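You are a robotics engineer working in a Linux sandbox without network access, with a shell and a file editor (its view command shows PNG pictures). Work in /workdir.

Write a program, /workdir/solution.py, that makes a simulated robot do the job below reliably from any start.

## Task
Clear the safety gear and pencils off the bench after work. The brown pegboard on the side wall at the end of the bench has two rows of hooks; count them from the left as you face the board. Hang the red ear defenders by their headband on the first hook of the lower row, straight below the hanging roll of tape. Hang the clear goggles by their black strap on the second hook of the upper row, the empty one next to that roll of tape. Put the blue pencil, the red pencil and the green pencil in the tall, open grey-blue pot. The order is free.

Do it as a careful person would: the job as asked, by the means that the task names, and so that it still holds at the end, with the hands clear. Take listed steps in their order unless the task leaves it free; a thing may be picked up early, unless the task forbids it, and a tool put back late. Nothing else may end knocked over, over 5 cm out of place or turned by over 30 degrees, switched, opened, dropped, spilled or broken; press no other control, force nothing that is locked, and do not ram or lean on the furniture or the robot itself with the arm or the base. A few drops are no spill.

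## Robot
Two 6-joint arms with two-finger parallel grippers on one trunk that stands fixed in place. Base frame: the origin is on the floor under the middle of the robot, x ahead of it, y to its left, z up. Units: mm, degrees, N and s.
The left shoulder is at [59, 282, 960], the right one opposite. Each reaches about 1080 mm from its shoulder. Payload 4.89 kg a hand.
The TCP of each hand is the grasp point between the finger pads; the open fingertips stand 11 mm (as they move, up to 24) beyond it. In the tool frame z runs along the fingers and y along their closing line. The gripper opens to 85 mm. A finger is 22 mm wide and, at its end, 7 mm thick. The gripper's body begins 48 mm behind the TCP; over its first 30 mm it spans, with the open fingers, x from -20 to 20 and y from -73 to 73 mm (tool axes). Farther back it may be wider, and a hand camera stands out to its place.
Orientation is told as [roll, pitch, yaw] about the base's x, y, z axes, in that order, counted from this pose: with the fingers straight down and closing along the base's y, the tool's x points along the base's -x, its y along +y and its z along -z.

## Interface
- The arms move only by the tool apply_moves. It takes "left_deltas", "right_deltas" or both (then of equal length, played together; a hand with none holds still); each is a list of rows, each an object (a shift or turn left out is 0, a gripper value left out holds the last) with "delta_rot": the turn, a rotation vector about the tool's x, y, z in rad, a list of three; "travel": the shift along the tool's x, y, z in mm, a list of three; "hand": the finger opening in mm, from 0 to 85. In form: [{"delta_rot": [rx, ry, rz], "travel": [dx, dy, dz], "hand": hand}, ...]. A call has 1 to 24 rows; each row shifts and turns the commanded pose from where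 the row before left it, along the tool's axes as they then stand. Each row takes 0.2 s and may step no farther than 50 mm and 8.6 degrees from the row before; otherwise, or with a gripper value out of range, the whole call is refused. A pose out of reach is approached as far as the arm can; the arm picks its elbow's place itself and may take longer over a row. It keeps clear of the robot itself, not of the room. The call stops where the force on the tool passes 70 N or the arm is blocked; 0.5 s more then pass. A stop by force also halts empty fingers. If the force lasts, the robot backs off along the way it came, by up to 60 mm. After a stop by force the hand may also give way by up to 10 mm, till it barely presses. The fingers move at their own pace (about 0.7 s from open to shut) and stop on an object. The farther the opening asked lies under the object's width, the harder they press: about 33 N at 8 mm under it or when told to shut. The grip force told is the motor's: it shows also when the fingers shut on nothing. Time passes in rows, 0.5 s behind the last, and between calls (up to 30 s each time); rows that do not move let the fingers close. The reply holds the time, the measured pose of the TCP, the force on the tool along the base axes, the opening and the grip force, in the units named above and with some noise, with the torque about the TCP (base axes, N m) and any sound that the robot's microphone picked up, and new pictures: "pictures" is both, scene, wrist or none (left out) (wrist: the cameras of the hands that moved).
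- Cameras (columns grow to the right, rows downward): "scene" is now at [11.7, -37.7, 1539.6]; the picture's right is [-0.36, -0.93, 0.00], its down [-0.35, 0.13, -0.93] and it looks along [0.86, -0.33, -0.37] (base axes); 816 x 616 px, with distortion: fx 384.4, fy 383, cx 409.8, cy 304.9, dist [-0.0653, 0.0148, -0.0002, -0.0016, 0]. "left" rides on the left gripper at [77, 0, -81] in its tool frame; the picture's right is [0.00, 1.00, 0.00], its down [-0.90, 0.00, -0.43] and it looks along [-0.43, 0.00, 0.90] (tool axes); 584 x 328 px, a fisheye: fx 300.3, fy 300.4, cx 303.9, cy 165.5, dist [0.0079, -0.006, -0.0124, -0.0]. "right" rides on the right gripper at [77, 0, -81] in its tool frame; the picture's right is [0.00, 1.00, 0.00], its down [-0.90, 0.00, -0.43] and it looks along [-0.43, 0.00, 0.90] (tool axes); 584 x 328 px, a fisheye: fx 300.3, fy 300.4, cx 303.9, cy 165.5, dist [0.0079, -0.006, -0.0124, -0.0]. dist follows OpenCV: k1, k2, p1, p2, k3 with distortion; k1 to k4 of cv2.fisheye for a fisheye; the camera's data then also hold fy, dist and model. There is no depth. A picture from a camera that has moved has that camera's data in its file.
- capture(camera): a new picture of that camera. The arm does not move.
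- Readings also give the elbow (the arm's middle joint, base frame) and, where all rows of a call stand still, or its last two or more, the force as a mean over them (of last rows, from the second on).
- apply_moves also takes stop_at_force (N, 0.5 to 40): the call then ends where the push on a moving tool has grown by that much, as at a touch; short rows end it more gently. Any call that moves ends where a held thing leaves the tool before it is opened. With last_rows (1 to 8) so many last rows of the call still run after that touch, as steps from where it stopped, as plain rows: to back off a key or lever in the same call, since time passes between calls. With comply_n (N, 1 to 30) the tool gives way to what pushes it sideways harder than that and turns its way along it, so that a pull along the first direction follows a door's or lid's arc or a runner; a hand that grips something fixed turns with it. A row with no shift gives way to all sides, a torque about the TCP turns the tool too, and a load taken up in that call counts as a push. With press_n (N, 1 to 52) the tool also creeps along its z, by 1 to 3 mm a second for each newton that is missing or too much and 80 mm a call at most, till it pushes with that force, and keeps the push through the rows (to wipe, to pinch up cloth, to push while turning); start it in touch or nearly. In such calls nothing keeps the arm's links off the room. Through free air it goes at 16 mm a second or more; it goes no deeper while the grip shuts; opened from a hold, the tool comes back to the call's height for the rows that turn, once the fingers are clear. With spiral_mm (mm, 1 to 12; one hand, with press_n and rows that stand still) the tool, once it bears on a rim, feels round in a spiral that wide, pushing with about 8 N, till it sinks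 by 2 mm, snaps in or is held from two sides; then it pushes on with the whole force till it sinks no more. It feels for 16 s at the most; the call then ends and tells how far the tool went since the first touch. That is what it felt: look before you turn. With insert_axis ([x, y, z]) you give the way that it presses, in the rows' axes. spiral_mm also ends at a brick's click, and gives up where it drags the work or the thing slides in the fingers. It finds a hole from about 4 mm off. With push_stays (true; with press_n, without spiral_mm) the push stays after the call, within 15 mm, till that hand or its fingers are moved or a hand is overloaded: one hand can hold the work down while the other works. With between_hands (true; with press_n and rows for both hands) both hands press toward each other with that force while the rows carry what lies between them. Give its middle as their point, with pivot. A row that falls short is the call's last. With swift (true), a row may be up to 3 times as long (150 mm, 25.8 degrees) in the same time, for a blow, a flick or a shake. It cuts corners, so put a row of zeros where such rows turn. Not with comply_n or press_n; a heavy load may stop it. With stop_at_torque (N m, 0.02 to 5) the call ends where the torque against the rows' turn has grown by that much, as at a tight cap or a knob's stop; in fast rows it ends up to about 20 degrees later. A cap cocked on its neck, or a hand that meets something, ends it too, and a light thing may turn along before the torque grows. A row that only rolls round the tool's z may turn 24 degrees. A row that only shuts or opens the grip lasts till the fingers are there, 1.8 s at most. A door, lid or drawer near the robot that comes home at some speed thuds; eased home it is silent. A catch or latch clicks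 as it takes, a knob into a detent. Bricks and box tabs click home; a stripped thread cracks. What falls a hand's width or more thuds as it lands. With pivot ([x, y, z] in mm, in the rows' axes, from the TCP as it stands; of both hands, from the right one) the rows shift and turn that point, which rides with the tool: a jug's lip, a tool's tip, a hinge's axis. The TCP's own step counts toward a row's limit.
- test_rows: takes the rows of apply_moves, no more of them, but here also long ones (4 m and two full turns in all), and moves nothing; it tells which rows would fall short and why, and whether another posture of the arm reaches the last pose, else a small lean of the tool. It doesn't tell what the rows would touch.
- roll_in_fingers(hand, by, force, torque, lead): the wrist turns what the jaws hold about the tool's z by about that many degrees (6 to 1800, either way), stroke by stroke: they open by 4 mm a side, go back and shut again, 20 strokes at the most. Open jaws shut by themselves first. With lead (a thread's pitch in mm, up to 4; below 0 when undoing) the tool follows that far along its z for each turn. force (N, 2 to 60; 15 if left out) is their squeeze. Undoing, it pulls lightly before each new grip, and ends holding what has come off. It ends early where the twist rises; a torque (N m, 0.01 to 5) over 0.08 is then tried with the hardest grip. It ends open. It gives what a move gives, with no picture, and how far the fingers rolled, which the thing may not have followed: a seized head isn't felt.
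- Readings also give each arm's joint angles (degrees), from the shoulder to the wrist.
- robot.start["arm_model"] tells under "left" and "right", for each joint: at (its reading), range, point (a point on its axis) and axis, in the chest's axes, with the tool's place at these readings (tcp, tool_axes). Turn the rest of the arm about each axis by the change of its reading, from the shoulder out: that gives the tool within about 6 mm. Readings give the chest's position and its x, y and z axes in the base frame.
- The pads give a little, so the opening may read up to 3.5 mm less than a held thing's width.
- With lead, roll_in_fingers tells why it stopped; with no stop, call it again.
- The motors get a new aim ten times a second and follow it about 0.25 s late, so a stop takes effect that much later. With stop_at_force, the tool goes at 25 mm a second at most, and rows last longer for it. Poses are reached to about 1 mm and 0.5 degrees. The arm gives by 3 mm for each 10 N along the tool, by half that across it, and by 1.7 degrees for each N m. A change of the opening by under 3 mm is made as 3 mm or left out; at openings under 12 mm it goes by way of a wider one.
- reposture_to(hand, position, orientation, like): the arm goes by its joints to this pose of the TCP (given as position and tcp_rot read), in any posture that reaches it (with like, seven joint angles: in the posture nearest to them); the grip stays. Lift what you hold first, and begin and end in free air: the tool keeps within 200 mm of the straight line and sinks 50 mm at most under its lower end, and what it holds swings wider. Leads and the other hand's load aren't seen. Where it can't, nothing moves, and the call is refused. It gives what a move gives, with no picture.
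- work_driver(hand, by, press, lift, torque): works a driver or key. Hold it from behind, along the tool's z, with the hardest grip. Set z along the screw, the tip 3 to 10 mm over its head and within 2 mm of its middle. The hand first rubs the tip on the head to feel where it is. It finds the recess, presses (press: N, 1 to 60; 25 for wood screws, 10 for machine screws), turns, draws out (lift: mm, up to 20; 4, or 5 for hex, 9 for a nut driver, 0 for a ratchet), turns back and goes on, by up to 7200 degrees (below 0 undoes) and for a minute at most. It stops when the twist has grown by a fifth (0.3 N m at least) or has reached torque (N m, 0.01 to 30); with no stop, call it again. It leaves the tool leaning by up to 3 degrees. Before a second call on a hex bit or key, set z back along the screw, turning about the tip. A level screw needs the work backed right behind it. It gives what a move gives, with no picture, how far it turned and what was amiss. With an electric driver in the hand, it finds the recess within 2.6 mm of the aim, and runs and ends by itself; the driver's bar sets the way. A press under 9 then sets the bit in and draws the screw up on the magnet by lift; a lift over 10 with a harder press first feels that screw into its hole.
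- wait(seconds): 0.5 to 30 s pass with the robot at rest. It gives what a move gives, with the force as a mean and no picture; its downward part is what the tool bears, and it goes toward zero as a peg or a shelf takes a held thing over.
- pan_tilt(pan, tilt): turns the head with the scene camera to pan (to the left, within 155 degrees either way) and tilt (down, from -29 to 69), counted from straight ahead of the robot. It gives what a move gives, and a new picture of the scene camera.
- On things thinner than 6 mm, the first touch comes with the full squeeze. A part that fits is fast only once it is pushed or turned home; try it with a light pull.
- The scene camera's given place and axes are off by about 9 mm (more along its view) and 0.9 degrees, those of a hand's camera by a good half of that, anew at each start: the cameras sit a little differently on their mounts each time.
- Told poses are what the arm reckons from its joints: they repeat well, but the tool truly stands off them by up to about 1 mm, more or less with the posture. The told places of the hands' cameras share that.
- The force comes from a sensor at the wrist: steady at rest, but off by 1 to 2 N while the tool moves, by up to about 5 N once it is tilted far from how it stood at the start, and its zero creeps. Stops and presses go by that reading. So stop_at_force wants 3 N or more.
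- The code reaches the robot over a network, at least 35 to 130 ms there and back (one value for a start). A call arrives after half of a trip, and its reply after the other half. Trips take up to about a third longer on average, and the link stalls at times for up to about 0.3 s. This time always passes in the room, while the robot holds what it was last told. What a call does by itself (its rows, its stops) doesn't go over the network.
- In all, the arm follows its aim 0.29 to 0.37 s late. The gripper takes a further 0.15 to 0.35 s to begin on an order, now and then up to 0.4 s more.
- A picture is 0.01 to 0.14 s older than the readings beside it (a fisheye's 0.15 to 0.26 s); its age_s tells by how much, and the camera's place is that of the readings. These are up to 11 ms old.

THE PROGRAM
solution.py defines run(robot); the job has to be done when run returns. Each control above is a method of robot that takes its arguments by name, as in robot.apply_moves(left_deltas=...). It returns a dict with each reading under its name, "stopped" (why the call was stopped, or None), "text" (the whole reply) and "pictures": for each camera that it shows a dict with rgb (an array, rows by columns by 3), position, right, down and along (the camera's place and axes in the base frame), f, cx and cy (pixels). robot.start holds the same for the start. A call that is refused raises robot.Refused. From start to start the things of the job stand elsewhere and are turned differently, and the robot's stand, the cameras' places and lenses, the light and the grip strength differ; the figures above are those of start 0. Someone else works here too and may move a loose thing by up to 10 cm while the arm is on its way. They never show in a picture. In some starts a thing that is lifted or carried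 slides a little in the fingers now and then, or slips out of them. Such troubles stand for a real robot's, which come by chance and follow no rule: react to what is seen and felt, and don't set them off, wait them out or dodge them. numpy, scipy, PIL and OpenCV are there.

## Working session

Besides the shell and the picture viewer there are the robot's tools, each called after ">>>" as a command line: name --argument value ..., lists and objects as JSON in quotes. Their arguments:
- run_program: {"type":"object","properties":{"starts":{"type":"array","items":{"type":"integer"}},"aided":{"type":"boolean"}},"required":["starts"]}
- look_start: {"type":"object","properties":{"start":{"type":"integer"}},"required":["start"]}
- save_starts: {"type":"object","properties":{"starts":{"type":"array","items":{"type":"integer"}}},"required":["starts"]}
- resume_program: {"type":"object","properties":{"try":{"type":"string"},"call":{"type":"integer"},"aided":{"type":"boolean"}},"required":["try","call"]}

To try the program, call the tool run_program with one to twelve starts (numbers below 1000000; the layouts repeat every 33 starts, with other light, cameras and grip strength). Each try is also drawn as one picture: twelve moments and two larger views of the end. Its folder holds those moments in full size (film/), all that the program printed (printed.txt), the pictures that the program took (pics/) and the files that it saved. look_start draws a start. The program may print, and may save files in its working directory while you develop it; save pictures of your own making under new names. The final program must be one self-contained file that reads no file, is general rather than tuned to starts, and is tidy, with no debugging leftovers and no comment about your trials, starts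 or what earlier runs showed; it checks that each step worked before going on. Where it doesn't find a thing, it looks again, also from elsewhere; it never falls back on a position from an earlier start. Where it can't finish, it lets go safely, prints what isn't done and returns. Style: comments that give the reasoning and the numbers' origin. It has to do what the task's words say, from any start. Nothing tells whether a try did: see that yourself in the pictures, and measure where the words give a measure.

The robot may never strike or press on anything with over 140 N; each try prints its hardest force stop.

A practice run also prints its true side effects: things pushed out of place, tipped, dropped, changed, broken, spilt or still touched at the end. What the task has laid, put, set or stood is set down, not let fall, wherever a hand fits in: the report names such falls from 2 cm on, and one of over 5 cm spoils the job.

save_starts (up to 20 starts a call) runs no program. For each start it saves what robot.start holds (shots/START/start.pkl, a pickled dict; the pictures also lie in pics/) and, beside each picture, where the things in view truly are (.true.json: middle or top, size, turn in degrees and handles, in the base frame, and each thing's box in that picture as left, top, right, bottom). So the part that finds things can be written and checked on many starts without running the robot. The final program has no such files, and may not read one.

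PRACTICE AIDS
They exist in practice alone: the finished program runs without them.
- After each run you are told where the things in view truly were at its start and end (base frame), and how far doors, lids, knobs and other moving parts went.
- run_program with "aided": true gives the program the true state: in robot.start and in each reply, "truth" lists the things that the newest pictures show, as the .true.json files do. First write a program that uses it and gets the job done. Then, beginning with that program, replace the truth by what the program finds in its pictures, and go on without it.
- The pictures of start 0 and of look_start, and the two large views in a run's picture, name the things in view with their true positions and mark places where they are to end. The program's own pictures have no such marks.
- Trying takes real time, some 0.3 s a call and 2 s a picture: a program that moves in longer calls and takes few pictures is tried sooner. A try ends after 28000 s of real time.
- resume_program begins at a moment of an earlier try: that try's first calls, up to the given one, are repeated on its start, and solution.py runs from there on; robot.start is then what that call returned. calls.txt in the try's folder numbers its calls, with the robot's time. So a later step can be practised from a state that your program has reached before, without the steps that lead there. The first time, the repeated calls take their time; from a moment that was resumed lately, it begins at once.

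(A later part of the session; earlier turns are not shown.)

```bash
cd /workdir; cat src/c_*.py src/e_*.py src/f_*.py
```

```text
# ---------------------------------------------------------------- pegboard and hooks

def brown(view):
    red, green, blue = np.moveaxis(blur(view.rgb, 1.0) + 5, -1, 0)
    return ((red > 1.5 * blue) & (red > 1.15 * green) & (green > 1.1 * blue)).astype(np.float32)


def find_board(views):
    """The pegboard's frame: x to the right as one faces it, y into it, z up.

    It is the upright plane on which the holes that the first view shows fall on those of the
    others. Unequal baselines rule out the matches that are one hole off.
    """
    first, disc = views[0], np.ones((9, 9), np.uint8)
    inside = cv2.erode(cv2.morphologyEx(brown(first), cv2.MORPH_CLOSE, disc) * first.open, disc)
    count, labels, stats, _ = cv2.connectedComponentsWithStats(inside.astype(np.uint8))
    if count < 2 or stats[1:, 4].max() < 5000:
        raise Failed("no pegboard in view")
    pixels = np.argwhere(labels == 1 + stats[1:, 4].argmax())[::11, ::-1].astype(float)
    rays = first.rays(pixels)
    middle = unit(rays.mean(0))

    def frame(v):
        into = heading(v[1])
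        return Pose((first.pose.p + v[0] * middle), np.column_stack([np.cross(into, Z), into, Z]))

    def agreement(v, spots):
        board = frame(v)
        points = first.pose.p + rays * (v[0] * (middle @ board.R[:, 1]) / (rays @ board.R[:, 1]))[:, None]
        mine, total = sample(spots[0], pixels), 0.0
        for view, image in zip(views[1:], spots[1:]):
            at = view.project(points)
            other = sample(image, at) * view.sees(at)
            total += mine @ other / (np.linalg.norm(mine) * np.linalg.norm(other) + 1e-6)
        return total / (len(views) - 1)

    def holes(sigma):
        return [np.clip(blur(v.shade, sigma) - blur(v.shade, 3 * sigma), -0.1, 0.1) for v in views]

    rough, sharp = holes(2.0), holes(1.2)
    # The side wall is on the robot's right, at most 20 degrees off square.
    start = max(grid(np.arange(250, 800, 8), np.arange(-110, -69, 2)), key=lambda v: agreement(v, rough))
    best, score = maximise(lambda v: agreement(v, sharp), start, np.array([3, 1]))
    if score < 0.25:
        raise Failed("the pegboard's holes do not match between views")
    return frame(best)


def find_tape(views, board):
    """The middle of the roll of tape (board frame): a pale ring, 76 and 112 mm across, round brown."""
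    places = grid(np.arange(-450, 450, 4), [-25], np.arange(-350, 350, 4))
    angles = np.radians(np.arange(0, 360, 15))
    circle = np.column_stack([np.cos(angles), 0 * angles, np.sin(angles)])
    score = np.zeros(len(places))
    for view in views:
        image = blur(brown(view), 2)
        for (radius, weight), spoke in itertools.product(((12, 1.0), (47, -1.5), (75, 0.5)), circle):
            at = view.project(board(places + radius * spoke))
            score += weight * np.where(view.sees(at), sample(image, at), 0.5) / (len(views) * len(circle))
    if score.max() < 1.0:    # the roll gives 1.3, the board's edge up to 0.8
        raise Failed("no roll of tape on the pegboard")
    return places[score.argmax()] * [1, 0, 1]


class Hook:
    """A wire hook. Its frame is the board's, moved to where the stem would meet the board."""

    WIRE = 2.3               # its radius
    SEAT, BED = 45.0, 7.0    # where a band is to rest: out from the board, and over the root
    # Measured on pictures: the back wire's top, the root, the knee and the upturned tip's end.
    BACK, ROOT, KNEE, TIP = np.array([(0, -5, 16), (0, -5, 0), (0, -77, 2), (0, -85, 21)], float)
    PLATE = np.array([16.5, 0, 13]), np.array([0, -2, 8])    # a double hook's: half size, middle

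    def __init__(self, prongs):
        self.prongs, self.pose = prongs, None

    def wires(self):
        """Each straight piece as (start, end, whether it is the stem)."""
        return [(a + x * X, b + x * X, stem) for x in self.prongs for a, b, stem in
                ((self.ROOT, self.BACK, False), (self.ROOT, self.KNEE, True), (self.KNEE, self.TIP, False))]

    def points(self):
        return self.pose(np.vstack([np.linspace(a, b, 16) for a, b, _ in self.wires()]))

    def scores(self, views, images, board, places):
        """How well the hook fits at each place (board frame). The steel mirrors the room: upright
        parts are bluer than the board, while the stem mirrors the board and is browner still."""
        terms = []
        for view, (blue, tint) in zip(views, images):
            for a, b, stem in self.wires():
                at = view.project(board(places[:, None] + np.linspace(a, b, 10)[1:-1]))
                range_ = np.linalg.norm(board(places[0]) - view.pose.p)
                side = normals_of(at[:, -1:] - at[:, :1]) * max(2.5, 2 * self.WIRE * view.K[0, 0] / range_)
                image = -tint if stem else blue
                ridge = sample(image, at) - (sample(image, at + side) + sample(image, at - side)) / 2
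                terms.append((np.tanh(3 * ridge) * view.sees(at)).mean(1))
            if len(self.prongs) > 1:
                half, middle = self.PLATE
                rim = np.array([(i, 0, k) for i in (-1, -0.5, 0, 0.5, 1) for k in (-1, 0, 1)
                                if 1 in (abs(i), abs(k))])
                inner, outer = (view.project(board(places[:, None] + middle + rim * (half + d))) for d in (-2, 3))
                edge = np.tanh(3 * (sample(blue, inner) - sample(blue, outer))) * view.sees(inner)
                terms += [edge.mean(1)] * 2
        return np.mean(terms, 0)

    def search(self, views, board, low, high, step):
        """The best pose between two corners (board frame), and its score.
        What the corners agree on is taken as known."""
        images = [(blur(np.log(v.rgb[..., 2] + 10), 1.0),
                   blur(np.log((v.rgb[..., 2] + 10) / (v.rgb[..., 0] + 10)), 1.0)) for v in views]
        places = grid(*(np.arange(a, b + 0.1, step) for a, b in zip(low, high)))
        start = places[self.scores(views, images, board, places).argmax()]
        best, score = maximise(lambda v: self.scores(views, images, board, v[None])[0], start, np.sign(high - low))
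        return Pose(board(best), board.R), score



# ---------------------------------------------------------------- arms

class Arm:
    """One arm: its kinematics in the posture it starts in (elbow up), its readings and its moves."""

    # From arm_model: upper arm, forearm, the wrist's offsets to the side and ahead, wrist to TCP.
    UPPER, FORE, SIDE, AHEAD, HAND = 425.0, 392.2, 133.5, 100.0, 242.0
    # Joint ranges with a margin. The elbow stays off its full stretch and the fifth joint off the
    # straight wrist; beyond 145 degrees the gripper would fold against the forearm.
    LIMITS = np.array([(-100, 100), (-85, 100), (14, 155), (-58, 265), (18, 145), (-170, 170)])

    def __init__(self, robot, side):
        self.robot, self.side, self.mount = robot, side, np.zeros(6)
        self.base = np.add(robot.start["chest position"], robot.start["arm_model"][side]["point"][0])
        self.mirror = np.diag([1, -np.sign(self.base[1]), 1])    # the left arm mirrors the right
        # Its place of rest: out of the other arm's way, over the floor in front of the bench.
        self.home = Pose(self.mirror @ [380, -430, 1250], DOWN)
        self.read(robot.start)

    def read(self, reply):
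        told = {key[len(self.side) + 1:]: value for key, value in reply.items() if key.startswith(self.side)}
        self.pose = Pose(told["position"],
                         Rotation.from_euler("xyz", told["tcp_rot"], degrees=True).as_matrix() @ DOWN)
        self.joints, self.opening = np.delete(told["joint angles"], 2), told["grip_width"]

    def forward(self, q):
        """The tool's pose, and the places of the elbow, the three wrist joints and the TCP."""
        wrist = turn(Y, q[1] + q[2] - q[3])
        R = wrist @ turn(X, 90 - q[4]) @ DOWN @ turn(Z, q[5])
        links = [self.UPPER * turn(Y, q[1]) @ Z, self.FORE * turn(Y, q[1] + q[2]) @ Z, self.SIDE * Y,
                 self.AHEAD * wrist @ X, self.HAND * R @ Z]
        frame = self.mirror @ turn(Z, q[0])
        chain = self.base + np.cumsum(links, 0) @ frame.T
        return Pose(chain[-1], frame @ R @ self.mirror), chain

    def solve(self, pose):
        """The joint angles for a tool pose; None where it is out of reach."""
        R = self.mirror @ pose.R @ self.mirror
        wrist = self.mirror @ (pose.p - self.base) - self.HAND * R[:, 2]
        if np.hypot(*wrist[:2]) < 2 * self.SIDE:
            return None
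        swing = np.arctan2(wrist[1], wrist[0]) - np.arcsin(self.SIDE / np.hypot(*wrist[:2]))
        back = turn(Z, -np.degrees(swing))
        R, wrist = back @ R, back @ wrist
        pitch = np.arctan2(-R[0, 2], -R[2, 2])
        ahead = heading(0, -np.degrees(pitch))
        out, _, up = wrist - self.AHEAD * ahead
        elbow = np.arccos(np.clip((out ** 2 + up ** 2 - self.UPPER ** 2 - self.FORE ** 2)
                                  / (2 * self.UPPER * self.FORE), -1, 1))
        shoulder = np.arctan2(out, up) - np.arctan2(self.FORE * np.sin(elbow),
                                                    self.UPPER + self.FORE * np.cos(elbow))
        q = np.degrees([swing, shoulder, elbow, shoulder + elbow - pitch, np.arccos(np.clip(R[1, 2], -1, 1)),
                        np.arctan2(ahead @ R[:, 1], -ahead @ R[:, 0])])
        q[3] = (q[3] + 75) % 360 - 75
        return q if (np.clip(q, *self.LIMITS.T) == q).all() else None

    def balls(self, q):
        """Centres and radii of balls that cover the links up to the wrist; sizes from pictures."""
        elbow, first, second, third, _ = self.forward(q)[1]
        centres = np.vstack([np.linspace(self.base, elbow, 8), np.linspace(elbow, first, 9)[1:-1],
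                             np.linspace(first, second, 4), np.linspace(second, third, 3)[1:]])
        return centres, np.repeat([75.0, 55.0, 66.0], [8, 7, 6])

    def strain(self, poses):
        """For a short straight move through these poses: 0 well inside the joints' limits, 1 at a
        limit, infinite beyond one. The spare 15 degrees leave room for later corrections."""
        joints = [self.solve(pose) for pose in poses]
        if any(q is None for q in joints) or np.ptp(joints, axis=0).max() > 120:
            return np.inf
        spare = np.minimum(joints - self.LIMITS[:, 0], self.LIMITS[:, 1] - joints).min()
        return max(0.0, 1 - spare / 15) ** 2

    def play(self, rows, **options):
        try:
            reply = self.robot.apply_moves(**{self.side + "_deltas": rows}, **options)
        except self.robot.Refused as refusal:
            raise Failed(f"a move of the {self.side} arm was refused: {refusal}") from refusal
        self.read(reply)
        return reply

    def follow(self, poses, step=35.0, touch=None):
        """Goes through the poses in straight lines, step mm a row. With touch (N) it ends at a
        push that hard and returns True; any other stop is a failure."""
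        dense = [self.pose]
        for pose in poses:
            start, (distance, angle) = dense[-1], dense[-1].gap(pose)
            count = int(max(distance / step, angle / min(7.0, step / 3))) + 1
            dense += [start.toward(pose, (i + 1) / count) for i in range(count)]
        for first in range(1, len(dense), 22):
            part = [self.pose] + dense[first:first + 22]
            rows = [dict(travel=(a.R.T @ (b.p - a.p)).tolist(),
                         delta_rot=Rotation.from_matrix(a.R.T @ b.R).as_rotvec().tolist())
                    for a, b in zip(part, part[1:])]
            # Two still rows let the arm, which runs 0.35 s late, arrive before it is read.
            stopped = self.play(rows + [{}, {}], **({"stop_at_force": touch} if touch else {}))["stopped"]
            if stopped:
                print("   stopped:", stopped)
                if touch and "force" in stopped:
                    return True
                raise Failed(f"the {self.side} arm was stopped: {stopped}")
            if np.any(np.greater(self.pose.gap(part[-1]), (8, 3))):
                raise Failed(f"the {self.side} arm fell short")
        return False

    def grip(self, opening):
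        self.play([dict(hand=float(opening)), {}, {}])

    def look(self):
        """A picture with the arm at rest; it is up to 0.26 s older than the readings."""
        picture = self.play([{}], pictures="wrist")["pictures"][self.side]
        return View(picture, self.mount, self.pose, self.opening)


# ---------------------------------------------------------------- keeping clear

class Room:
    """What an arm has to keep clear of: bench, pegboard, what stands about, and the other arm."""

    BOARD_ZONE = 100.0    # the hooks, what hangs on them and the ledge under them stand out this far
    CLEAR = 25.0          # the gap kept in free travel; the arm cuts corners and the map is rough

    def __init__(self, arms, things):
        self.arms, self.things = arms, things
        self.bench, self.front = 0.0, 0.0    # the height of the bench's top, the x of its front edge
        self.board, self.fixed = None, np.empty((0, 3))

    def other(self, arm):
        return self.arms[arm is self.arms[0]]

    def obstacles(self, arm, but=None, alone=False):
        """A tree of the points on all that stands about, but for one thing; and on the other arm,
        unless that will have made way."""
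        parts = [self.fixed] + [t.pose(t.points) for t in self.things if t is not but and t.pose is not None]
        if not alone:
            other = self.other(arm)
            parts += [ball(*b) for b in zip(*other.balls(other.joints))]
            parts += [other.pose(ball(-back * Z, [100, 75, 50])) for back in (20, 90, 160)]
        return cKDTree(np.vstack(parts))

    def gap(self, tree, arm, pose, opening, load=None):
        """The least distance, up to 40 mm, from hand, links and load (points in the tool frame)
        to the obstacles; minus infinity where the pose is out of reach."""
        q = arm.solve(pose)
        if q is None:
            return -np.inf
        centres, radii = arm.balls(q)
        gaps = [hand_gap(tree.data[tree.query_ball_point(pose(-110 * Z), 200)], pose, opening),
                (tree.query(centres, distance_upper_bound=120)[0] - radii).min()]
        if load is not None:
            points = pose(load)
            gaps += [tree.query(points, distance_upper_bound=40)[0].min(),
                     (cKDTree(points).query(centres)[0] - radii).min()]
        return min(gaps)

    def board_gap(self, arm, pose):
        """How far the links stay off the zone before the pegboard. The link that comes nearest
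        does so with a flat end, 12 mm inside its ball."""
        q = arm.solve(pose)
        if q is None:
            return -np.inf
        centres, radii = arm.balls(q)
        return (-self.board.inverse()(centres)[:, 1] - radii).min() - self.BOARD_ZONE + 12

    def free_gap(self, tree, arm, pose, load):
        """Like gap, with the bench's top and the zone before the pegboard counted too."""
        points = pose(np.vstack([box_corners(hand_boxes(arm.opening))] + ([] if load is None else [load])))
        gaps = [self.gap(tree, arm, pose, arm.opening, load), points[:, 2].min() - self.bench]
        if self.board is not None:
            gaps += [-self.board.inverse()(points)[:, 1].max() - self.BOARD_ZONE, self.board_gap(arm, pose)]
        return min(gaps)

    def way(self, arm, goal, carried=None, load=None):
        """Tool poses along a clear way to the goal. It is straight in the joints, so that it stays
        within their ranges; where that is not clear it rises at its ends or bends in the middle."""
        tree = self.obstacles(arm, carried)
        end, end_gap = arm.solve(goal), self.free_gap(tree, arm, goal, load)
        if end is None or end_gap < 0:
            raise Failed(f"the {arm.side} arm has no room at its goal")
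        start = np.clip(arm.joints, *(arm.LIMITS + [0.5, -0.5]).T)
        here = arm.forward(start)[0]
        need = min(self.CLEAR, self.free_gap(tree, arm, here, load) - 3, end_gap - 3)
        middle = arm.forward((start + end) / 2)[0]
        bends = grid([0, -130], [0, -130, 130], [0, 130, 260])
        for rise, bend, sink in sorted(itertools.product((0, 70, 160), bends, (0, 70, 160)),
                                       key=lambda v: v[0] + np.linalg.norm(v[1]) + v[2]):
            vias = [pose.shifted(by) for pose, by in ((here, rise * Z), (middle, bend), (goal, sink * Z)) if by.any()]
            joints = [start] + [arm.solve(via) for via in vias] + [end]
            if any(q is None for q in joints):
                continue
            # A step of 3 degrees moves the hand by 45 mm at the most, less than its own thickness.
            poses = [arm.forward(q)[0] for a, b in zip(joints, joints[1:])
                     for q in np.linspace(a, b, int(np.abs(b - a).max() / 3) + 2)[1:]]
            if all(self.free_gap(tree, arm, pose, load) >= need for pose in poses[:-1]):
                return poses[:-1] + [goal]
        raise Failed(f"the {arm.side} arm has no clear way")

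    def travel(self, arm, goal, carried=None, load=None):
        arm.follow(self.way(arm, goal, carried, load), 45 if carried is None else 30)
```

```bash
cd /workdir; cat src/d_*.py
```

```text
# ---------------------------------------------------------------- the things to clear away
# Each has a name, a pose and points on its surface (own frame). find() searches the bench between
# two corners, refit() corrects the pose from a close view; both keep the old pose and return False
# if the thing is not there.

def standing_at(v):
    """The pose of a thing on the bench from x, y, z and its turn about the vertical."""
    return Pose(v[:3], turn(Z, v[3]))


def ball(centre, radii):
    """Points spread over an ellipsoid."""
    return centre + radii * np.array([heading(a, e) for e in range(-80, 81, 20) for a in range(0, 360, 18)])


class Gear:
    """A thing with a stiff dark loop to hang it by.

    Its frame, as it lies: origin on the bench under the loop's apex, x out through the apex, z up.
    The loop is an arc of an ellipse whose plane dips toward the apex; the band leans by itself
    and thins toward its ends.
    """

    ARC = 105    # the dark part reaches this far to each side of the apex

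    def __init__(self, name, half_span, depth, dip, lean, width, thickness, body, red, holds):
        self.name, self.pose, self.red, self.holds = name, None, red, holds
        self.half_span, self.depth, self.thickness = half_span, depth, thickness
        self.outward, self.apex = heading(0, -dip), width / 2 * Z
        self.across = heading(0, 90 - lean)    # along the band's width
        self.upward = heading(0, -lean)        # square to the band at the apex
        angles = np.linspace(-self.ARC, self.ARC, 31)
        self.line = np.array([self.middle(a) for a in angles])
        self.normals = np.array([self.normal(a) for a in angles])
        thick = self.normals * np.maximum(thickness * (1 - 0.55 * (angles / self.ARC) ** 2), 2)[:, None]
        outline = np.array([(1, 0.8), (0, 1), (-1, 0.8), (-1, -0.8), (0, -1), (1, -0.8)]) / 2
        self.sections = (self.line[:, None] + outline[:, :1] * thick[:, None]
                         + outline[:, 1:] * width * self.across)
        self.body, self.points = body, np.vstack([self.sections.reshape(-1, 3), body])

    def middle(self, angle):
        c, s, _ = heading(angle)
        return self.apex + self.depth * (c - 1) * self.outward + self.half_span * s * Y

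    def normal(self, angle):
        c, s, _ = heading(angle)
        return unit(c / (self.depth * self.outward @ self.upward) * self.upward + s / self.half_span * Y)

    def grips(self):
        """Ways to pinch the band from above, as (tool pose in own frame, opening, cost).

        The fingers sit well to one side of the apex, which has to stay free for the hook. The
        camera is on the apex's side; the hand may lean in the pads' plane.
        """
        for side, (rank, angle), lean in itertools.product((-1, 1), enumerate(self.holds), (12, 0, 24, -12, -24)):
            to_apex = -side * np.cross(self.across, self.normal(side * angle))
            R = axes_from(-self.across, to_apex) @ turn(Y, lean)
            grip = Pose(self.middle(side * angle) - 6 * R[:, 2], R)
            lowest = min(grip(box_corners(finger_boxes(opening)))[:, 2].min() for opening in (0, 30))
            for opening in (30, 22):    # the fingertips stay 3 mm over the bench
                yield (grip.shifted(max(0, 3 - lowest) * self.across), opening,
                       0.3 * rank + (abs(lean - 6) / 25) ** 2 + (30 - opening) / 10)

    def hanging(self, hook, swing=np.zeros(3), lift=0.0, out=Hook.SEAT):
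        """Its pose with the apex lift above the hook's stem and out from the board, turned about
        the apex by swing (a rotation vector in the board's axes).

        Its weight comes under the apex at 8 to 14 degrees off the plane it lay in. At 5 degrees
        it has more room to the board, and settles by only a little.
        """
        apex = Pose([0, -out, Hook.BED + self.thickness / 2 + lift], np.eye(3)).nudged(np.r_[0, 0, 0, swing])
        R = np.column_stack([Z, -X, -Y]) @ turn(Y, -5)
        return hook.pose * apex * Pose(-R @ self.apex, R)

    def contrast(self, views, shades, pose, reach):
        """How much lighter it is just outside both outlines of the loop, on average over the part
        in view: 0.3 to 0.8 at the right pose, about 0 elsewhere."""
        total = count = 0.0
        for view, shade in zip(views, shades):
            at = view.project(pose(self.sections))
            middle = at.mean(1)
            side = normals_of(np.gradient(middle, axis=0))
            spread = ((at - middle[:, None]) * side[:, None]).sum(2)
            low, high = spread.min(1), spread.max(1)
            inset = np.minimum(reach, (high - low) / 2)
            probes = middle + np.array([low - reach, low + inset, high + reach, high - inset])[..., None] * side
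            a, b, c, d = sample(shade, probes)
            seen = view.sees(probes).all(0)
            total, count = total + (np.tanh(2 * (a - b)) + np.tanh(2 * (c - d))) @ seen / 2, count + seen.sum()
        return total / max(count, 14)

    def fit(self, views, posed, spread, starts=None):
        """Fits the loop's outline, coarse to fine. posed(v) is the pose for the variables v, which
        are expected within spread of 0. Returns the pose and its contrast."""
        spread = np.asarray(spread, float)
        best = None
        for sigma, reach in ((2.5, 4.0), (1.3, 2.2), (0.7, 1.4)):
            shades = [blur(v.shade, sigma) for v in views]

            def score(v):
                return self.contrast(views, shades, posed(v), reach) - 0.02 * ((v / spread) ** 2).sum()

            if best is None:
                best = 0 * spread if starts is None else max(starts, key=score)
            best, _ = maximise(score, best, spread * sigma / 8)
        return posed(best), self.contrast(views, shades, posed(best), reach)

    def lying_fit(self, views, pose):
        # Turning about the loop's own middle keeps the turn and the shifts apart in the search.
        hub = Pose(-self.depth * X, np.eye(3))
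        return self.fit(views, lambda v: (pose * hub).nudged(np.r_[v[:2], 0, 0, 0, v[2]]) * hub.inverse(),
                        [12, 12, 7], grid(np.arange(-9, 10, 3), np.arange(-9, 10, 3), [0]))

    def refit(self, views):
        pose, score = self.lying_fit(views, self.pose)
        print("   refit", self.name, round(score, 2), np.round(pose.gap(self.pose), 1))
        there = score > 0.16    # against its own shadow the band gives 0.25, the bare bench 0.05
        if there:
            self.pose = pose
        return there

    def held_fit(self, view, held):
        """Where it now sits in the tool frame, and the fit's contrast; it may have slid or turned
        between the pads."""
        pinch = Pose(8 * Z, np.eye(3))
        pose, score = self.fit([view], lambda v: view.tool * pinch.nudged(v) * pinch.inverse() * held,
                               [5, 2, 6, 4, 14, 8],
                               grid([0], [0], [-6, 0, 6, 12], [0], np.arange(-39, 40, 3), np.arange(-12, 13, 3)))
        print("   held", self.name, round(score, 2), np.round((view.tool.inverse() * pose).gap(held), 1))
        return view.tool.inverse() * pose, score

    def hangs_on(self, hook, view):
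        """Whether the view shows the loop at rest on the hook."""
        apex = Pose(self.apex, np.eye(3))
        hung = self.hanging(hook, 6 * Z) * apex
        _, score = self.fit([view], lambda v: hung.nudged(v) * apex.inverse(), [3, 8, 10, 14, 8, 8],
                            grid([-3, 0, 3], [-6, 0, 6], [-10, 0, 10], [-14, 0, 14], [-6, 0, 6], [-5, 0, 5]))
        print("   hangs", self.name, round(score, 2))
        return score > 0.25

    def find(self, views, bench, low, high):
        cell, margin = 4.0, 220
        xs, ys = (np.arange(a - margin, b + margin, cell) for a, b in zip(low, high))
        disc = cv2.getStructuringElement(cv2.MORPH_ELLIPSE, (25, 25))
        darks = [np.minimum(blur(cv2.morphologyEx(v.shade, cv2.MORPH_BLACKHAT, disc), 1.0), 0.6) for v in views]
        reds = [np.clip(np.log((v.rgb[..., 0] + 10) / (v.rgb[..., 1] + 10)) - 0.2, 0, 0.6) for v in views]
        layers = {}

        def layer(images, z):
            """What the views agree on in the level plane z above the bench."""
            key = id(images), round(z / 5)
            if key not in layers:
                pixels = [v.project(grid(xs, ys, [bench + 5 * key[1]])) for v in views]
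                seen = np.array([v.sees(at) for v, at in zip(views, pixels)])
                total = sum(sample(image, at) * s for image, at, s in zip(images, pixels, seen))
                layers[key] = (total / np.maximum(seen.sum(0), len(views) / 2)).reshape(len(xs), len(ys))
            return layers[key]

        # Dark on the loop and not dark beside it; red on the cups. That gives about 0.5 each.
        probes = [(darks, self.line, 1.0), (darks, self.line + 22 * self.normals, -0.35),
                  (darks, self.line - 22 * self.normals, -0.35)]
        if len(self.red):
            probes.append((reds, self.red, 1.0))
        pad, found = int(margin / cell), []
        for yaw in range(0, 360, 5):
            score = 0.0
            for images, points, weight in probes:
                for point in points @ turn(Z, yaw).T:
                    i, j = np.round(point[:2] / cell).astype(int) + pad
                    score = score + weight / len(points) * layer(images, point[2])[
                        i:i + len(xs) - 2 * pad, j:j + len(ys) - 2 * pad]
            i, j = np.unravel_index(score.argmax(), score.shape)
            found.append((score.max(), xs[i + pad], ys[j + pad], yaw))
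        rough, x, y, yaw = max(found)
        pose, score = self.lying_fit(views, standing_at([x, y, bench, yaw]))
        # The cups vouch for the headband; the strap has only its own, sharper, outline.
        there = rough > 0.68 if len(self.red) else rough > 0.3 and score > 0.4
        print("   find", self.name, round(rough, 2), round(score, 2), there)
        if there:
            self.pose = pose
        return there


def ear_defenders():
    """Sizes from pictures: a padded band on a 107 mm circle, and two cups 100 x 56 x 82 mm."""
    cups = [ball(np.array([-138, y, 42]), np.array([50, 28, 41])) for y in (-34, 34)]
    return Gear("ear defenders", half_span=53.5, depth=54, dip=12, lean=13, width=34, thickness=9,
                body=np.vstack(cups), red=grid([-160, -138, -116], [-42, 42], [58]), holds=(57, 66, 76))


def goggles():
    """Sizes from pictures: a 20 mm strap that slopes down from a frame 164 mm wide and 76 high."""
    frame = [np.array([-82, 0, z]) - [depth, 80, 0] * heading(a)
             for a in range(-90, 91, 6) for depth in (45, 76) for z in (2, 20, 38, 57, 76)]
    return Gear("goggles", half_span=80.5, depth=60.5, dip=20, lean=0, width=21, thickness=2,
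                body=np.array(frame), red=np.empty((0, 3)), holds=(52, 42, 64))


class Pot:
    """Its frame: origin at the middle of its foot."""

    RADIUS, HEIGHT, FLOOR = 50.0, 140.0, 6.0
    SLACK = 14.0    # views from different sides put it up to 8 mm apart; more than this is a move

    def __init__(self):
        self.name, self.pose = "pot", None
        self.points = np.array([self.RADIUS * heading(a) + z * Z for a in range(0, 360, 8)
                                for z in np.linspace(0, self.HEIGHT, 18)])
        self.others = cKDTree(np.empty((0, 3)))    # points on what else stands on the bench

    def outline(self, view, feet):
        """Pixels on the rim (36 first), the foot's front and the two sides, with outward normals."""
        toward = (view.pose.p - feet.mean(0)) * [1, 1, 0]
        graze = np.arccos(min(1.0, self.RADIUS / np.linalg.norm(toward)))
        angle = np.r_[np.radians(np.arange(0, 360, 10)), np.linspace(-graze, graze, 12), np.repeat([graze, -graze], 9)]
        height = np.r_[[self.HEIGHT] * 36, [0] * 12, np.tile(np.linspace(10, self.HEIGHT - 10, 9), 2)]
        out = np.outer(np.cos(angle), unit(toward)) + np.outer(np.sin(angle), np.cross(Z, unit(toward)))
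        along = np.vstack([np.cross(Z, out[:48]), [Z] * 18])
        points = feet[:, None] + self.RADIUS * out + np.outer(height, Z)
        points[:, :36] -= 1.5 * out[:36]    # the middle of the 3 mm wall
        at = view.project(points)
        side = normals_of(view.project(points + along) - at)
        return at, side * np.sign(((view.project(points + out) - at) * side).sum(-1, keepdims=True))

    def scores(self, views, colours, feet, reach):
        """For each place: a pale rim all round a darker mouth, an outline, and a bluish body."""
        core = np.array([32 * heading(a) + z * Z for a in range(0, 360, 72) for z in (20, 55, 90, 125)])
        rim = edge = seen = blue = shown = 0.0
        for view, colour in zip(views, colours):
            (at, out), inside = self.outline(view, feet), view.project(feet[:, None] + core)
            on, inner, outer = (sample(colour, at + k * reach * out) for k in (0, -1.6, 1.3))
            visible, body = view.sees(at), sample(colour, inside)
            rim = rim + np.tanh(5 * (on - inner)[..., 1]) * visible
            edge = edge + np.tanh(2 * np.linalg.norm(outer - inner, axis=-1)) * visible
            blue = blue + np.clip((body[..., 2] - body[..., 0] + 0.05) / 0.12, 0, 1) * view.sees(inside)
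            seen, shown = seen + visible, shown + view.sees(inside)
        least = max(1, len(views) / 3)    # what is hardly in view must not score high
        arcs = rim[:, :36].reshape(-1, 6, 6).sum(2) / np.maximum(seen[:, :36].reshape(-1, 6, 6).sum(2), 4 * least)
        edge = edge.sum(1) / np.maximum(seen.sum(1), 44 * least)
        bluish = np.minimum(blue.sum(1) / np.maximum(shown.sum(1), 1) / 0.6, 1)
        return (np.sort(arcs, 1)[:, :5].mean(1) + edge) / 2 * bluish

    def best_of(self, views, feet, least):
        """Moves it to the best of the places, refined, if that scores over least."""
        feet = feet[self.others.query(feet + 50 * Z, distance_upper_bound=30)[0] > 30]
        if not len(feet):
            return False
        rough, sharp = ([blur(np.log(v.rgb + 10), sigma) for v in views] for sigma in (1.6, 0.9))
        # The outline depends a little on where the pot stands, so it is scored patch by patch.
        patch = (feet[:, 0] // 80) * 1000 + feet[:, 1] // 80
        score = np.empty(len(feet))
        for key in np.unique(patch):
            score[patch == key] = self.scores(views, rough, feet[patch == key], 2.5)
        start = feet[score.argmax()]
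        best, top = maximise(lambda v: self.scores(views, sharp, np.r_[v, start[2]][None], 1.6)[0],
                             start[:2], np.array([2, 2]))
        print("   find pot", round(score.max(), 2), round(top, 2), best.round(1))
        # A best match that lies just where the pot was is the pot, even if a hand hides part of it.
        stayed = self.pose is not None and np.linalg.norm(best - self.pose.p[:2]) < self.SLACK
        there = (score.max() + top) / 2 > (0.3 if stayed else least)
        if there:
            self.pose = standing_at([*best, start[2], 0])
        return there

    def find(self, views, bench, low, high):
        """From afar a blue machine can score as much as the pot, 0.55; so its rim must also show in
        depth, as a ring. Where over half of a ring shows, nothing else scores over 0.25."""
        feet = grid(np.arange(low[0], high[0], 4), np.arange(low[1], high[1], 4), [bench])
        rim = [(self.RADIUS - 1.5) * heading(a) + self.HEIGHT * Z for a in range(0, 360, 15)]
        apart = cKDTree(stereo_points(views)).query(feet[:, None] + rim, distance_upper_bound=8)[0]
        return self.best_of(views, feet[(apart < 8).mean(1) > 0.55], 0.4)

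    def refit(self, views):
        """From close by the pot scores 0.6 to 0.9, the machines up to 0.45."""
        steps = np.arange(-120, 121, 4)
        return self.best_of(views, self.pose.p + grid(steps, steps, [0]), 0.5)


class Pencil:
    """Its frame: origin at the blunt end of its axis, x toward the point, z up as it lies."""

    LENGTH, PAINTED, RADIUS = 175.0, 157.0, 3.6

    def __init__(self, colour):
        self.colour, self.name, self.pose = colour, colour + " pencil", None
        self.points = grid(np.linspace(0, self.LENGTH, 36), [-self.RADIUS, self.RADIUS], [1])
        self.body = np.empty((0, 3))    # no part of it is in the way of its own grips
        self.others = cKDTree(np.empty((0, 3)))    # points on what else stands on the bench

    def grips(self):
        """Ways to pinch it near an end, as (tool pose in own frame, opening, cost).

        The pot is only 35 mm shorter than the pencil, so the nearer the end, the lower it can be
        set down. The camera is on the free end's side. The pads must reach under the pencil's
        axis, 3.6 mm over the bench: so the hand leans only along the pencil, and not far.
        """
        for (at, yaw, cost), lean, opening in itertools.product(
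                ((13, 0, 0), (148, 180, 0.8), (28, 0, 1.5)), (6, 0, 14, -8), (22, 16)):
            R = turn(Z, yaw) @ axes_from(-Z, X) @ turn(Y, lean)
            # The pads meet the pencil at their lowest corner when they lean, else at their middle.
            grip = Pose(at * X - R @ [-lean / 3, 0, tip_reach(7) - 3], R)
            yield self.on_bench(grip, 7), opening, cost + ((lean - 6) / 12) ** 2 + (22 - opening) / 8

    def on_bench(self, tool, opening):
        """The tool pose (own frame) raised or lowered till the fingers just touch the bench."""
        return tool.shifted(-(tool(box_corners(finger_boxes(opening)))[:, 2].min() + self.RADIUS) * Z)

    def rakes(self, at, way):
        """Ways to push it sideways at this place with the shut fingertips, as (tool pose, cost).

        Their leading edge comes down behind it, or with less room on its shoulder, and the hand
        leans the way it will go. The pads' flat sides push best. The fingers' backs need 6 mm less
        room, but they are bevelled, and leaning farther they would ride over it.
        """
        styles = ([(roll, lean, PAD_HALF, lean / 40) for roll in (0, 180) for lean in (8, 20, 32)]
                  + [(roll, 28, 7, 2) for roll in (-90, 90)])
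        for (roll, lean, half, cost), behind in itertools.product(styles, (8, 4, 0)):
            leaning = turn(np.cross(Z, way), lean)
            edge = leaning @ (half * way - tip_reach(0) * Z)
            tool = Pose(at * X - behind * way - edge, leaning @ axes_from(-Z, turn(Z, roll) @ way))
            yield self.on_bench(tool, 0), cost + (8 - behind) / 4

    def pushed(self, at, shift):
        """Its pose after such a push: it swings about its farther end."""
        hinge = Pose(self.LENGTH * (at < self.LENGTH / 2) * X, np.eye(3))
        angle = np.degrees(np.arctan(shift[1] / (at - hinge.p[0])))
        return self.pose * hinge * standing_at([0, 0, 0, angle]) * hinge.inverse()

    def ends(self, held):
        """The gripped end and the free end, in the tool frame."""
        return sorted(held([0 * X, self.LENGTH * X]), key=np.linalg.norm)

    def upright(self, held, end, azimuth, tilt):
        """The tool pose that puts the free end at end, with the hand pointing along the azimuth
        and the pencil's top tilted that way."""
        top, foot = self.ends(held)
        R = (axes_from(-heading(azimuth, 90 - tilt), heading(azimuth))
             @ axes_from(foot - top, np.cross(foot - top, Y)).T)
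        return Pose(end - R @ foot, R)

    def paint(self, view):
        """How strongly each pixel has this pencil's colour; about 0 on the bench."""
        red, green, blue = np.moveaxis(np.log(blur(view.rgb, 0.6) + 15), -1, 0)
        return {"red": red - green - np.abs(green - blue), "blue": blue - np.maximum(green, red),
                "green": 2 * np.minimum(green - red, green - blue)}[self.colour]

    def strip(self, views, images, pose, along, across):
        """The views' middle value on a patch of the pencil's frame; NaN where none sees it."""
        points = pose(grid(along, across, [0]))
        values = []
        for view, image in zip(views, images):
            at = view.project(points)
            values.append(np.ma.masked_array(sample(image, at), ~view.sees(at)))
        return np.ma.median(np.ma.stack(values), 0).filled(np.nan).reshape(len(along), len(across))

    def hidden(self, views, points):
        """Which of the points lie behind something else in half of the views or more."""
        sights = [points[:, None] + unit(v.pose.p - points)[:, None] * np.arange(8, 200, 6)[:, None] for v in views]
        return np.mean([(self.others.query(s, distance_upper_bound=6)[0] < 6).any(1) for s in sights], 0) >= 0.5

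    def aligned(self, views, pose):
        """The pose with its axis on the streak of paint and its ends on the paint's ends; None
        unless most of the length in view is painted."""
        paints = [self.paint(v) for v in views]
        along, across = np.arange(-30, self.PAINTED + 31, 1.0), np.arange(-14, 14.1, 0.5)
        body = (along > 8) & (along < self.PAINTED - 8)
        for _ in range(3):
            patch = self.strip(views, paints, pose, along, across)
            seen = np.isfinite(patch).all(1)
            if (seen & body).sum() < 30:
                return None
            patch = np.nan_to_num(patch)
            patch -= np.percentile(patch, 25, axis=1, keepdims=True)
            peak = patch.max(1)
            level = max(np.percentile(peak[seen & body], 60), 0.2)
            seen &= (peak > 0.35 * level) | ~self.hidden(views, pose(np.outer(along, X)))
            rows = seen & body & (peak > 0.35 * level)
            if rows.sum() < 25:
                return None
            weight = np.clip(patch[rows] - 0.6 * peak[rows, None], 0, None)
            slope, offset = np.polyfit(along[rows], weight @ across / weight.sum(1), 1)
            pose = pose * standing_at([0, offset, 0, np.degrees(np.arctan(slope))])
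        # Slide a bar of the painted length along the axis; what is hidden counts neither way. Glare
        # may whiten one of its faces, so the best painted one counts.
        painted = np.clip(patch[:, np.abs(across) < 4].max(1) / level - 0.35, -0.35, 0.35) * seen
        slides = np.arange(-28, 29)
        fits = [painted[(along >= s) & (along < s + self.PAINTED)].sum() - 0.01 * abs(s) for s in slides]
        slide = slides[np.argmax(fits)]
        print("   aligned", self.name, round(level, 2), round(rows.sum() / (seen & body).sum(), 2), slide)
        return pose * Pose(slide * X, np.eye(3)) if rows.sum() > 0.8 * (seen & body).sum() and abs(slide) < 28 else None

    def refit(self, views):
        pose = self.aligned(views, self.pose)
        self.pose = pose or self.pose
        return pose is not None

    def find(self, views, bench, low, high):
        """Looks for a thin, long streak of the colour: it scores about 0.3, a paint stain 0.1."""
        cell = 2.0
        xs, ys = (np.arange(a - 90, b + 90, cell) for a, b in zip(low, high))
        paints = [self.paint(v) for v in views]
        flat = np.nan_to_num(self.strip(views, paints, Pose((bench + self.RADIUS) * Z, np.eye(3)), xs, ys))
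        offsets = grid(np.arange(-42, 43), np.arange(-42, 43)) * cell
        found = []
        for yaw in range(0, 180, 3):
            d, n = heading(yaw)[:2], heading(yaw + 90)[:2]
            # A streak stands out on both sides, 10 mm away; a wide patch of the colour does not.
            sides = [cv2.warpAffine(flat, np.column_stack([np.eye(2), s * 10 / cell * n[::-1]]), flat.shape[::-1])
                     for s in (-1, 1)]
            ridge = np.clip(flat - np.maximum(*sides), -0.1, 0.3)
            line = (np.abs(offsets @ d) < self.PAINTED / 2) * np.exp(-(offsets @ n / 2) ** 2)
            score = cv2.filter2D(ridge, -1, (line / line.sum()).reshape(85, 85), borderType=cv2.BORDER_CONSTANT)
            score = score[45:-45, 45:-45]    # its middle lies between the corners
            i, j = np.unravel_index(score.argmax(), score.shape)
            found.append((score.max(), xs[i + 45], ys[j + 45], yaw))
        score, x, y, yaw = max(found)
        middle = standing_at([x, y, bench + self.RADIUS, yaw])
        print("   find", self.name, round(score, 2), x, y, yaw)
        pose = self.aligned(views, middle * Pose(-self.PAINTED / 2 * X, np.eye(3))) if score > 0.14 else None
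        if pose is None:
            return False
        # The point is at the end where bare wood, yellower than the bench, follows the paint.
        channel = 1 if self.colour == "red" else 0    # one in which the paint's blur looks least like wood
        woods = [np.log((v.rgb[..., channel] + 15) / (v.rgb[..., 2] + 15)) for v in views]

        def wood(end):
            patch = self.strip(views, woods, end, self.PAINTED + np.arange(4, 12), [-8, -1, 0, 1, 8])
            return np.nan_to_num(patch[:, 1:4].mean() - patch[:, ::4].mean(), nan=0.04)

        self.pose = max(pose, pose * standing_at([self.PAINTED, 0, 0, 180]), key=wood)
        return True

    def held_fit(self, view, tool, held):
        """Where it now sits in the tool frame, from the other hand's view: it may have turned
        about the pads' closing line. The two arms' poses may disagree by a few mm."""
        top, foot = self.ends(held)
        pinch = Pose(top - (top[0] / (foot - top)[0]) * (foot - top), np.eye(3))
        line = np.linspace(pinch.p, foot, 24)[4:-3]
        paint = self.paint(view)

        def turned(angle):
            return pinch * Pose(0 * Z, turn(Y, angle)) * pinch.inverse()

        def score(angle, offset):
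            at = view.project((tool * turned(angle))(line))
            side = normals_of(at[-1] - at[0])
            middle, left, right = (sample(paint, at + (offset + d) * side) for d in (0, -7, 7))
            return (np.clip(middle - np.maximum(left, right), -0.1, 0.4) * view.sees(at)).mean()

        best = max(grid(np.arange(-70, 70.1, 1), np.arange(-5, 6)), key=lambda v: score(*v) - 1e-3 * abs(v[1]))
        print("   held", self.name, round(score(*best), 2), best)
        if score(*best) < 0.12:
            raise Failed("the pencil is not seen in the hand")
        return turned(best[0]) * held

    def stands_in(self, pot, view):
        """Whether the view shows its paint inside the pot's mouth. It shows 500 square mm of it,
        or as little as 60 from behind another pencil; without it there is none."""
        mouth = pot.pose(np.array([(pot.RADIUS - 7) * heading(a) + pot.HEIGHT * Z for a in range(0, 360, 15)]))
        inside = cv2.fillConvexPoly(np.zeros_like(view.open), view.project(mouth).astype(np.int32), 1) * view.open
        pixel = np.linalg.norm(mouth.mean(0) - view.pose.p) / view.K[0, 0]
        paint = self.paint(view)
        if not inside.any():
            return False
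        area = ((paint - max(np.median(paint[inside > 0]), 0) > 0.25) & (inside > 0)).sum() * pixel ** 2
        print("   in pot", self.name, round(area), round(np.median(paint[inside > 0]), 2))
        return area > 40
```

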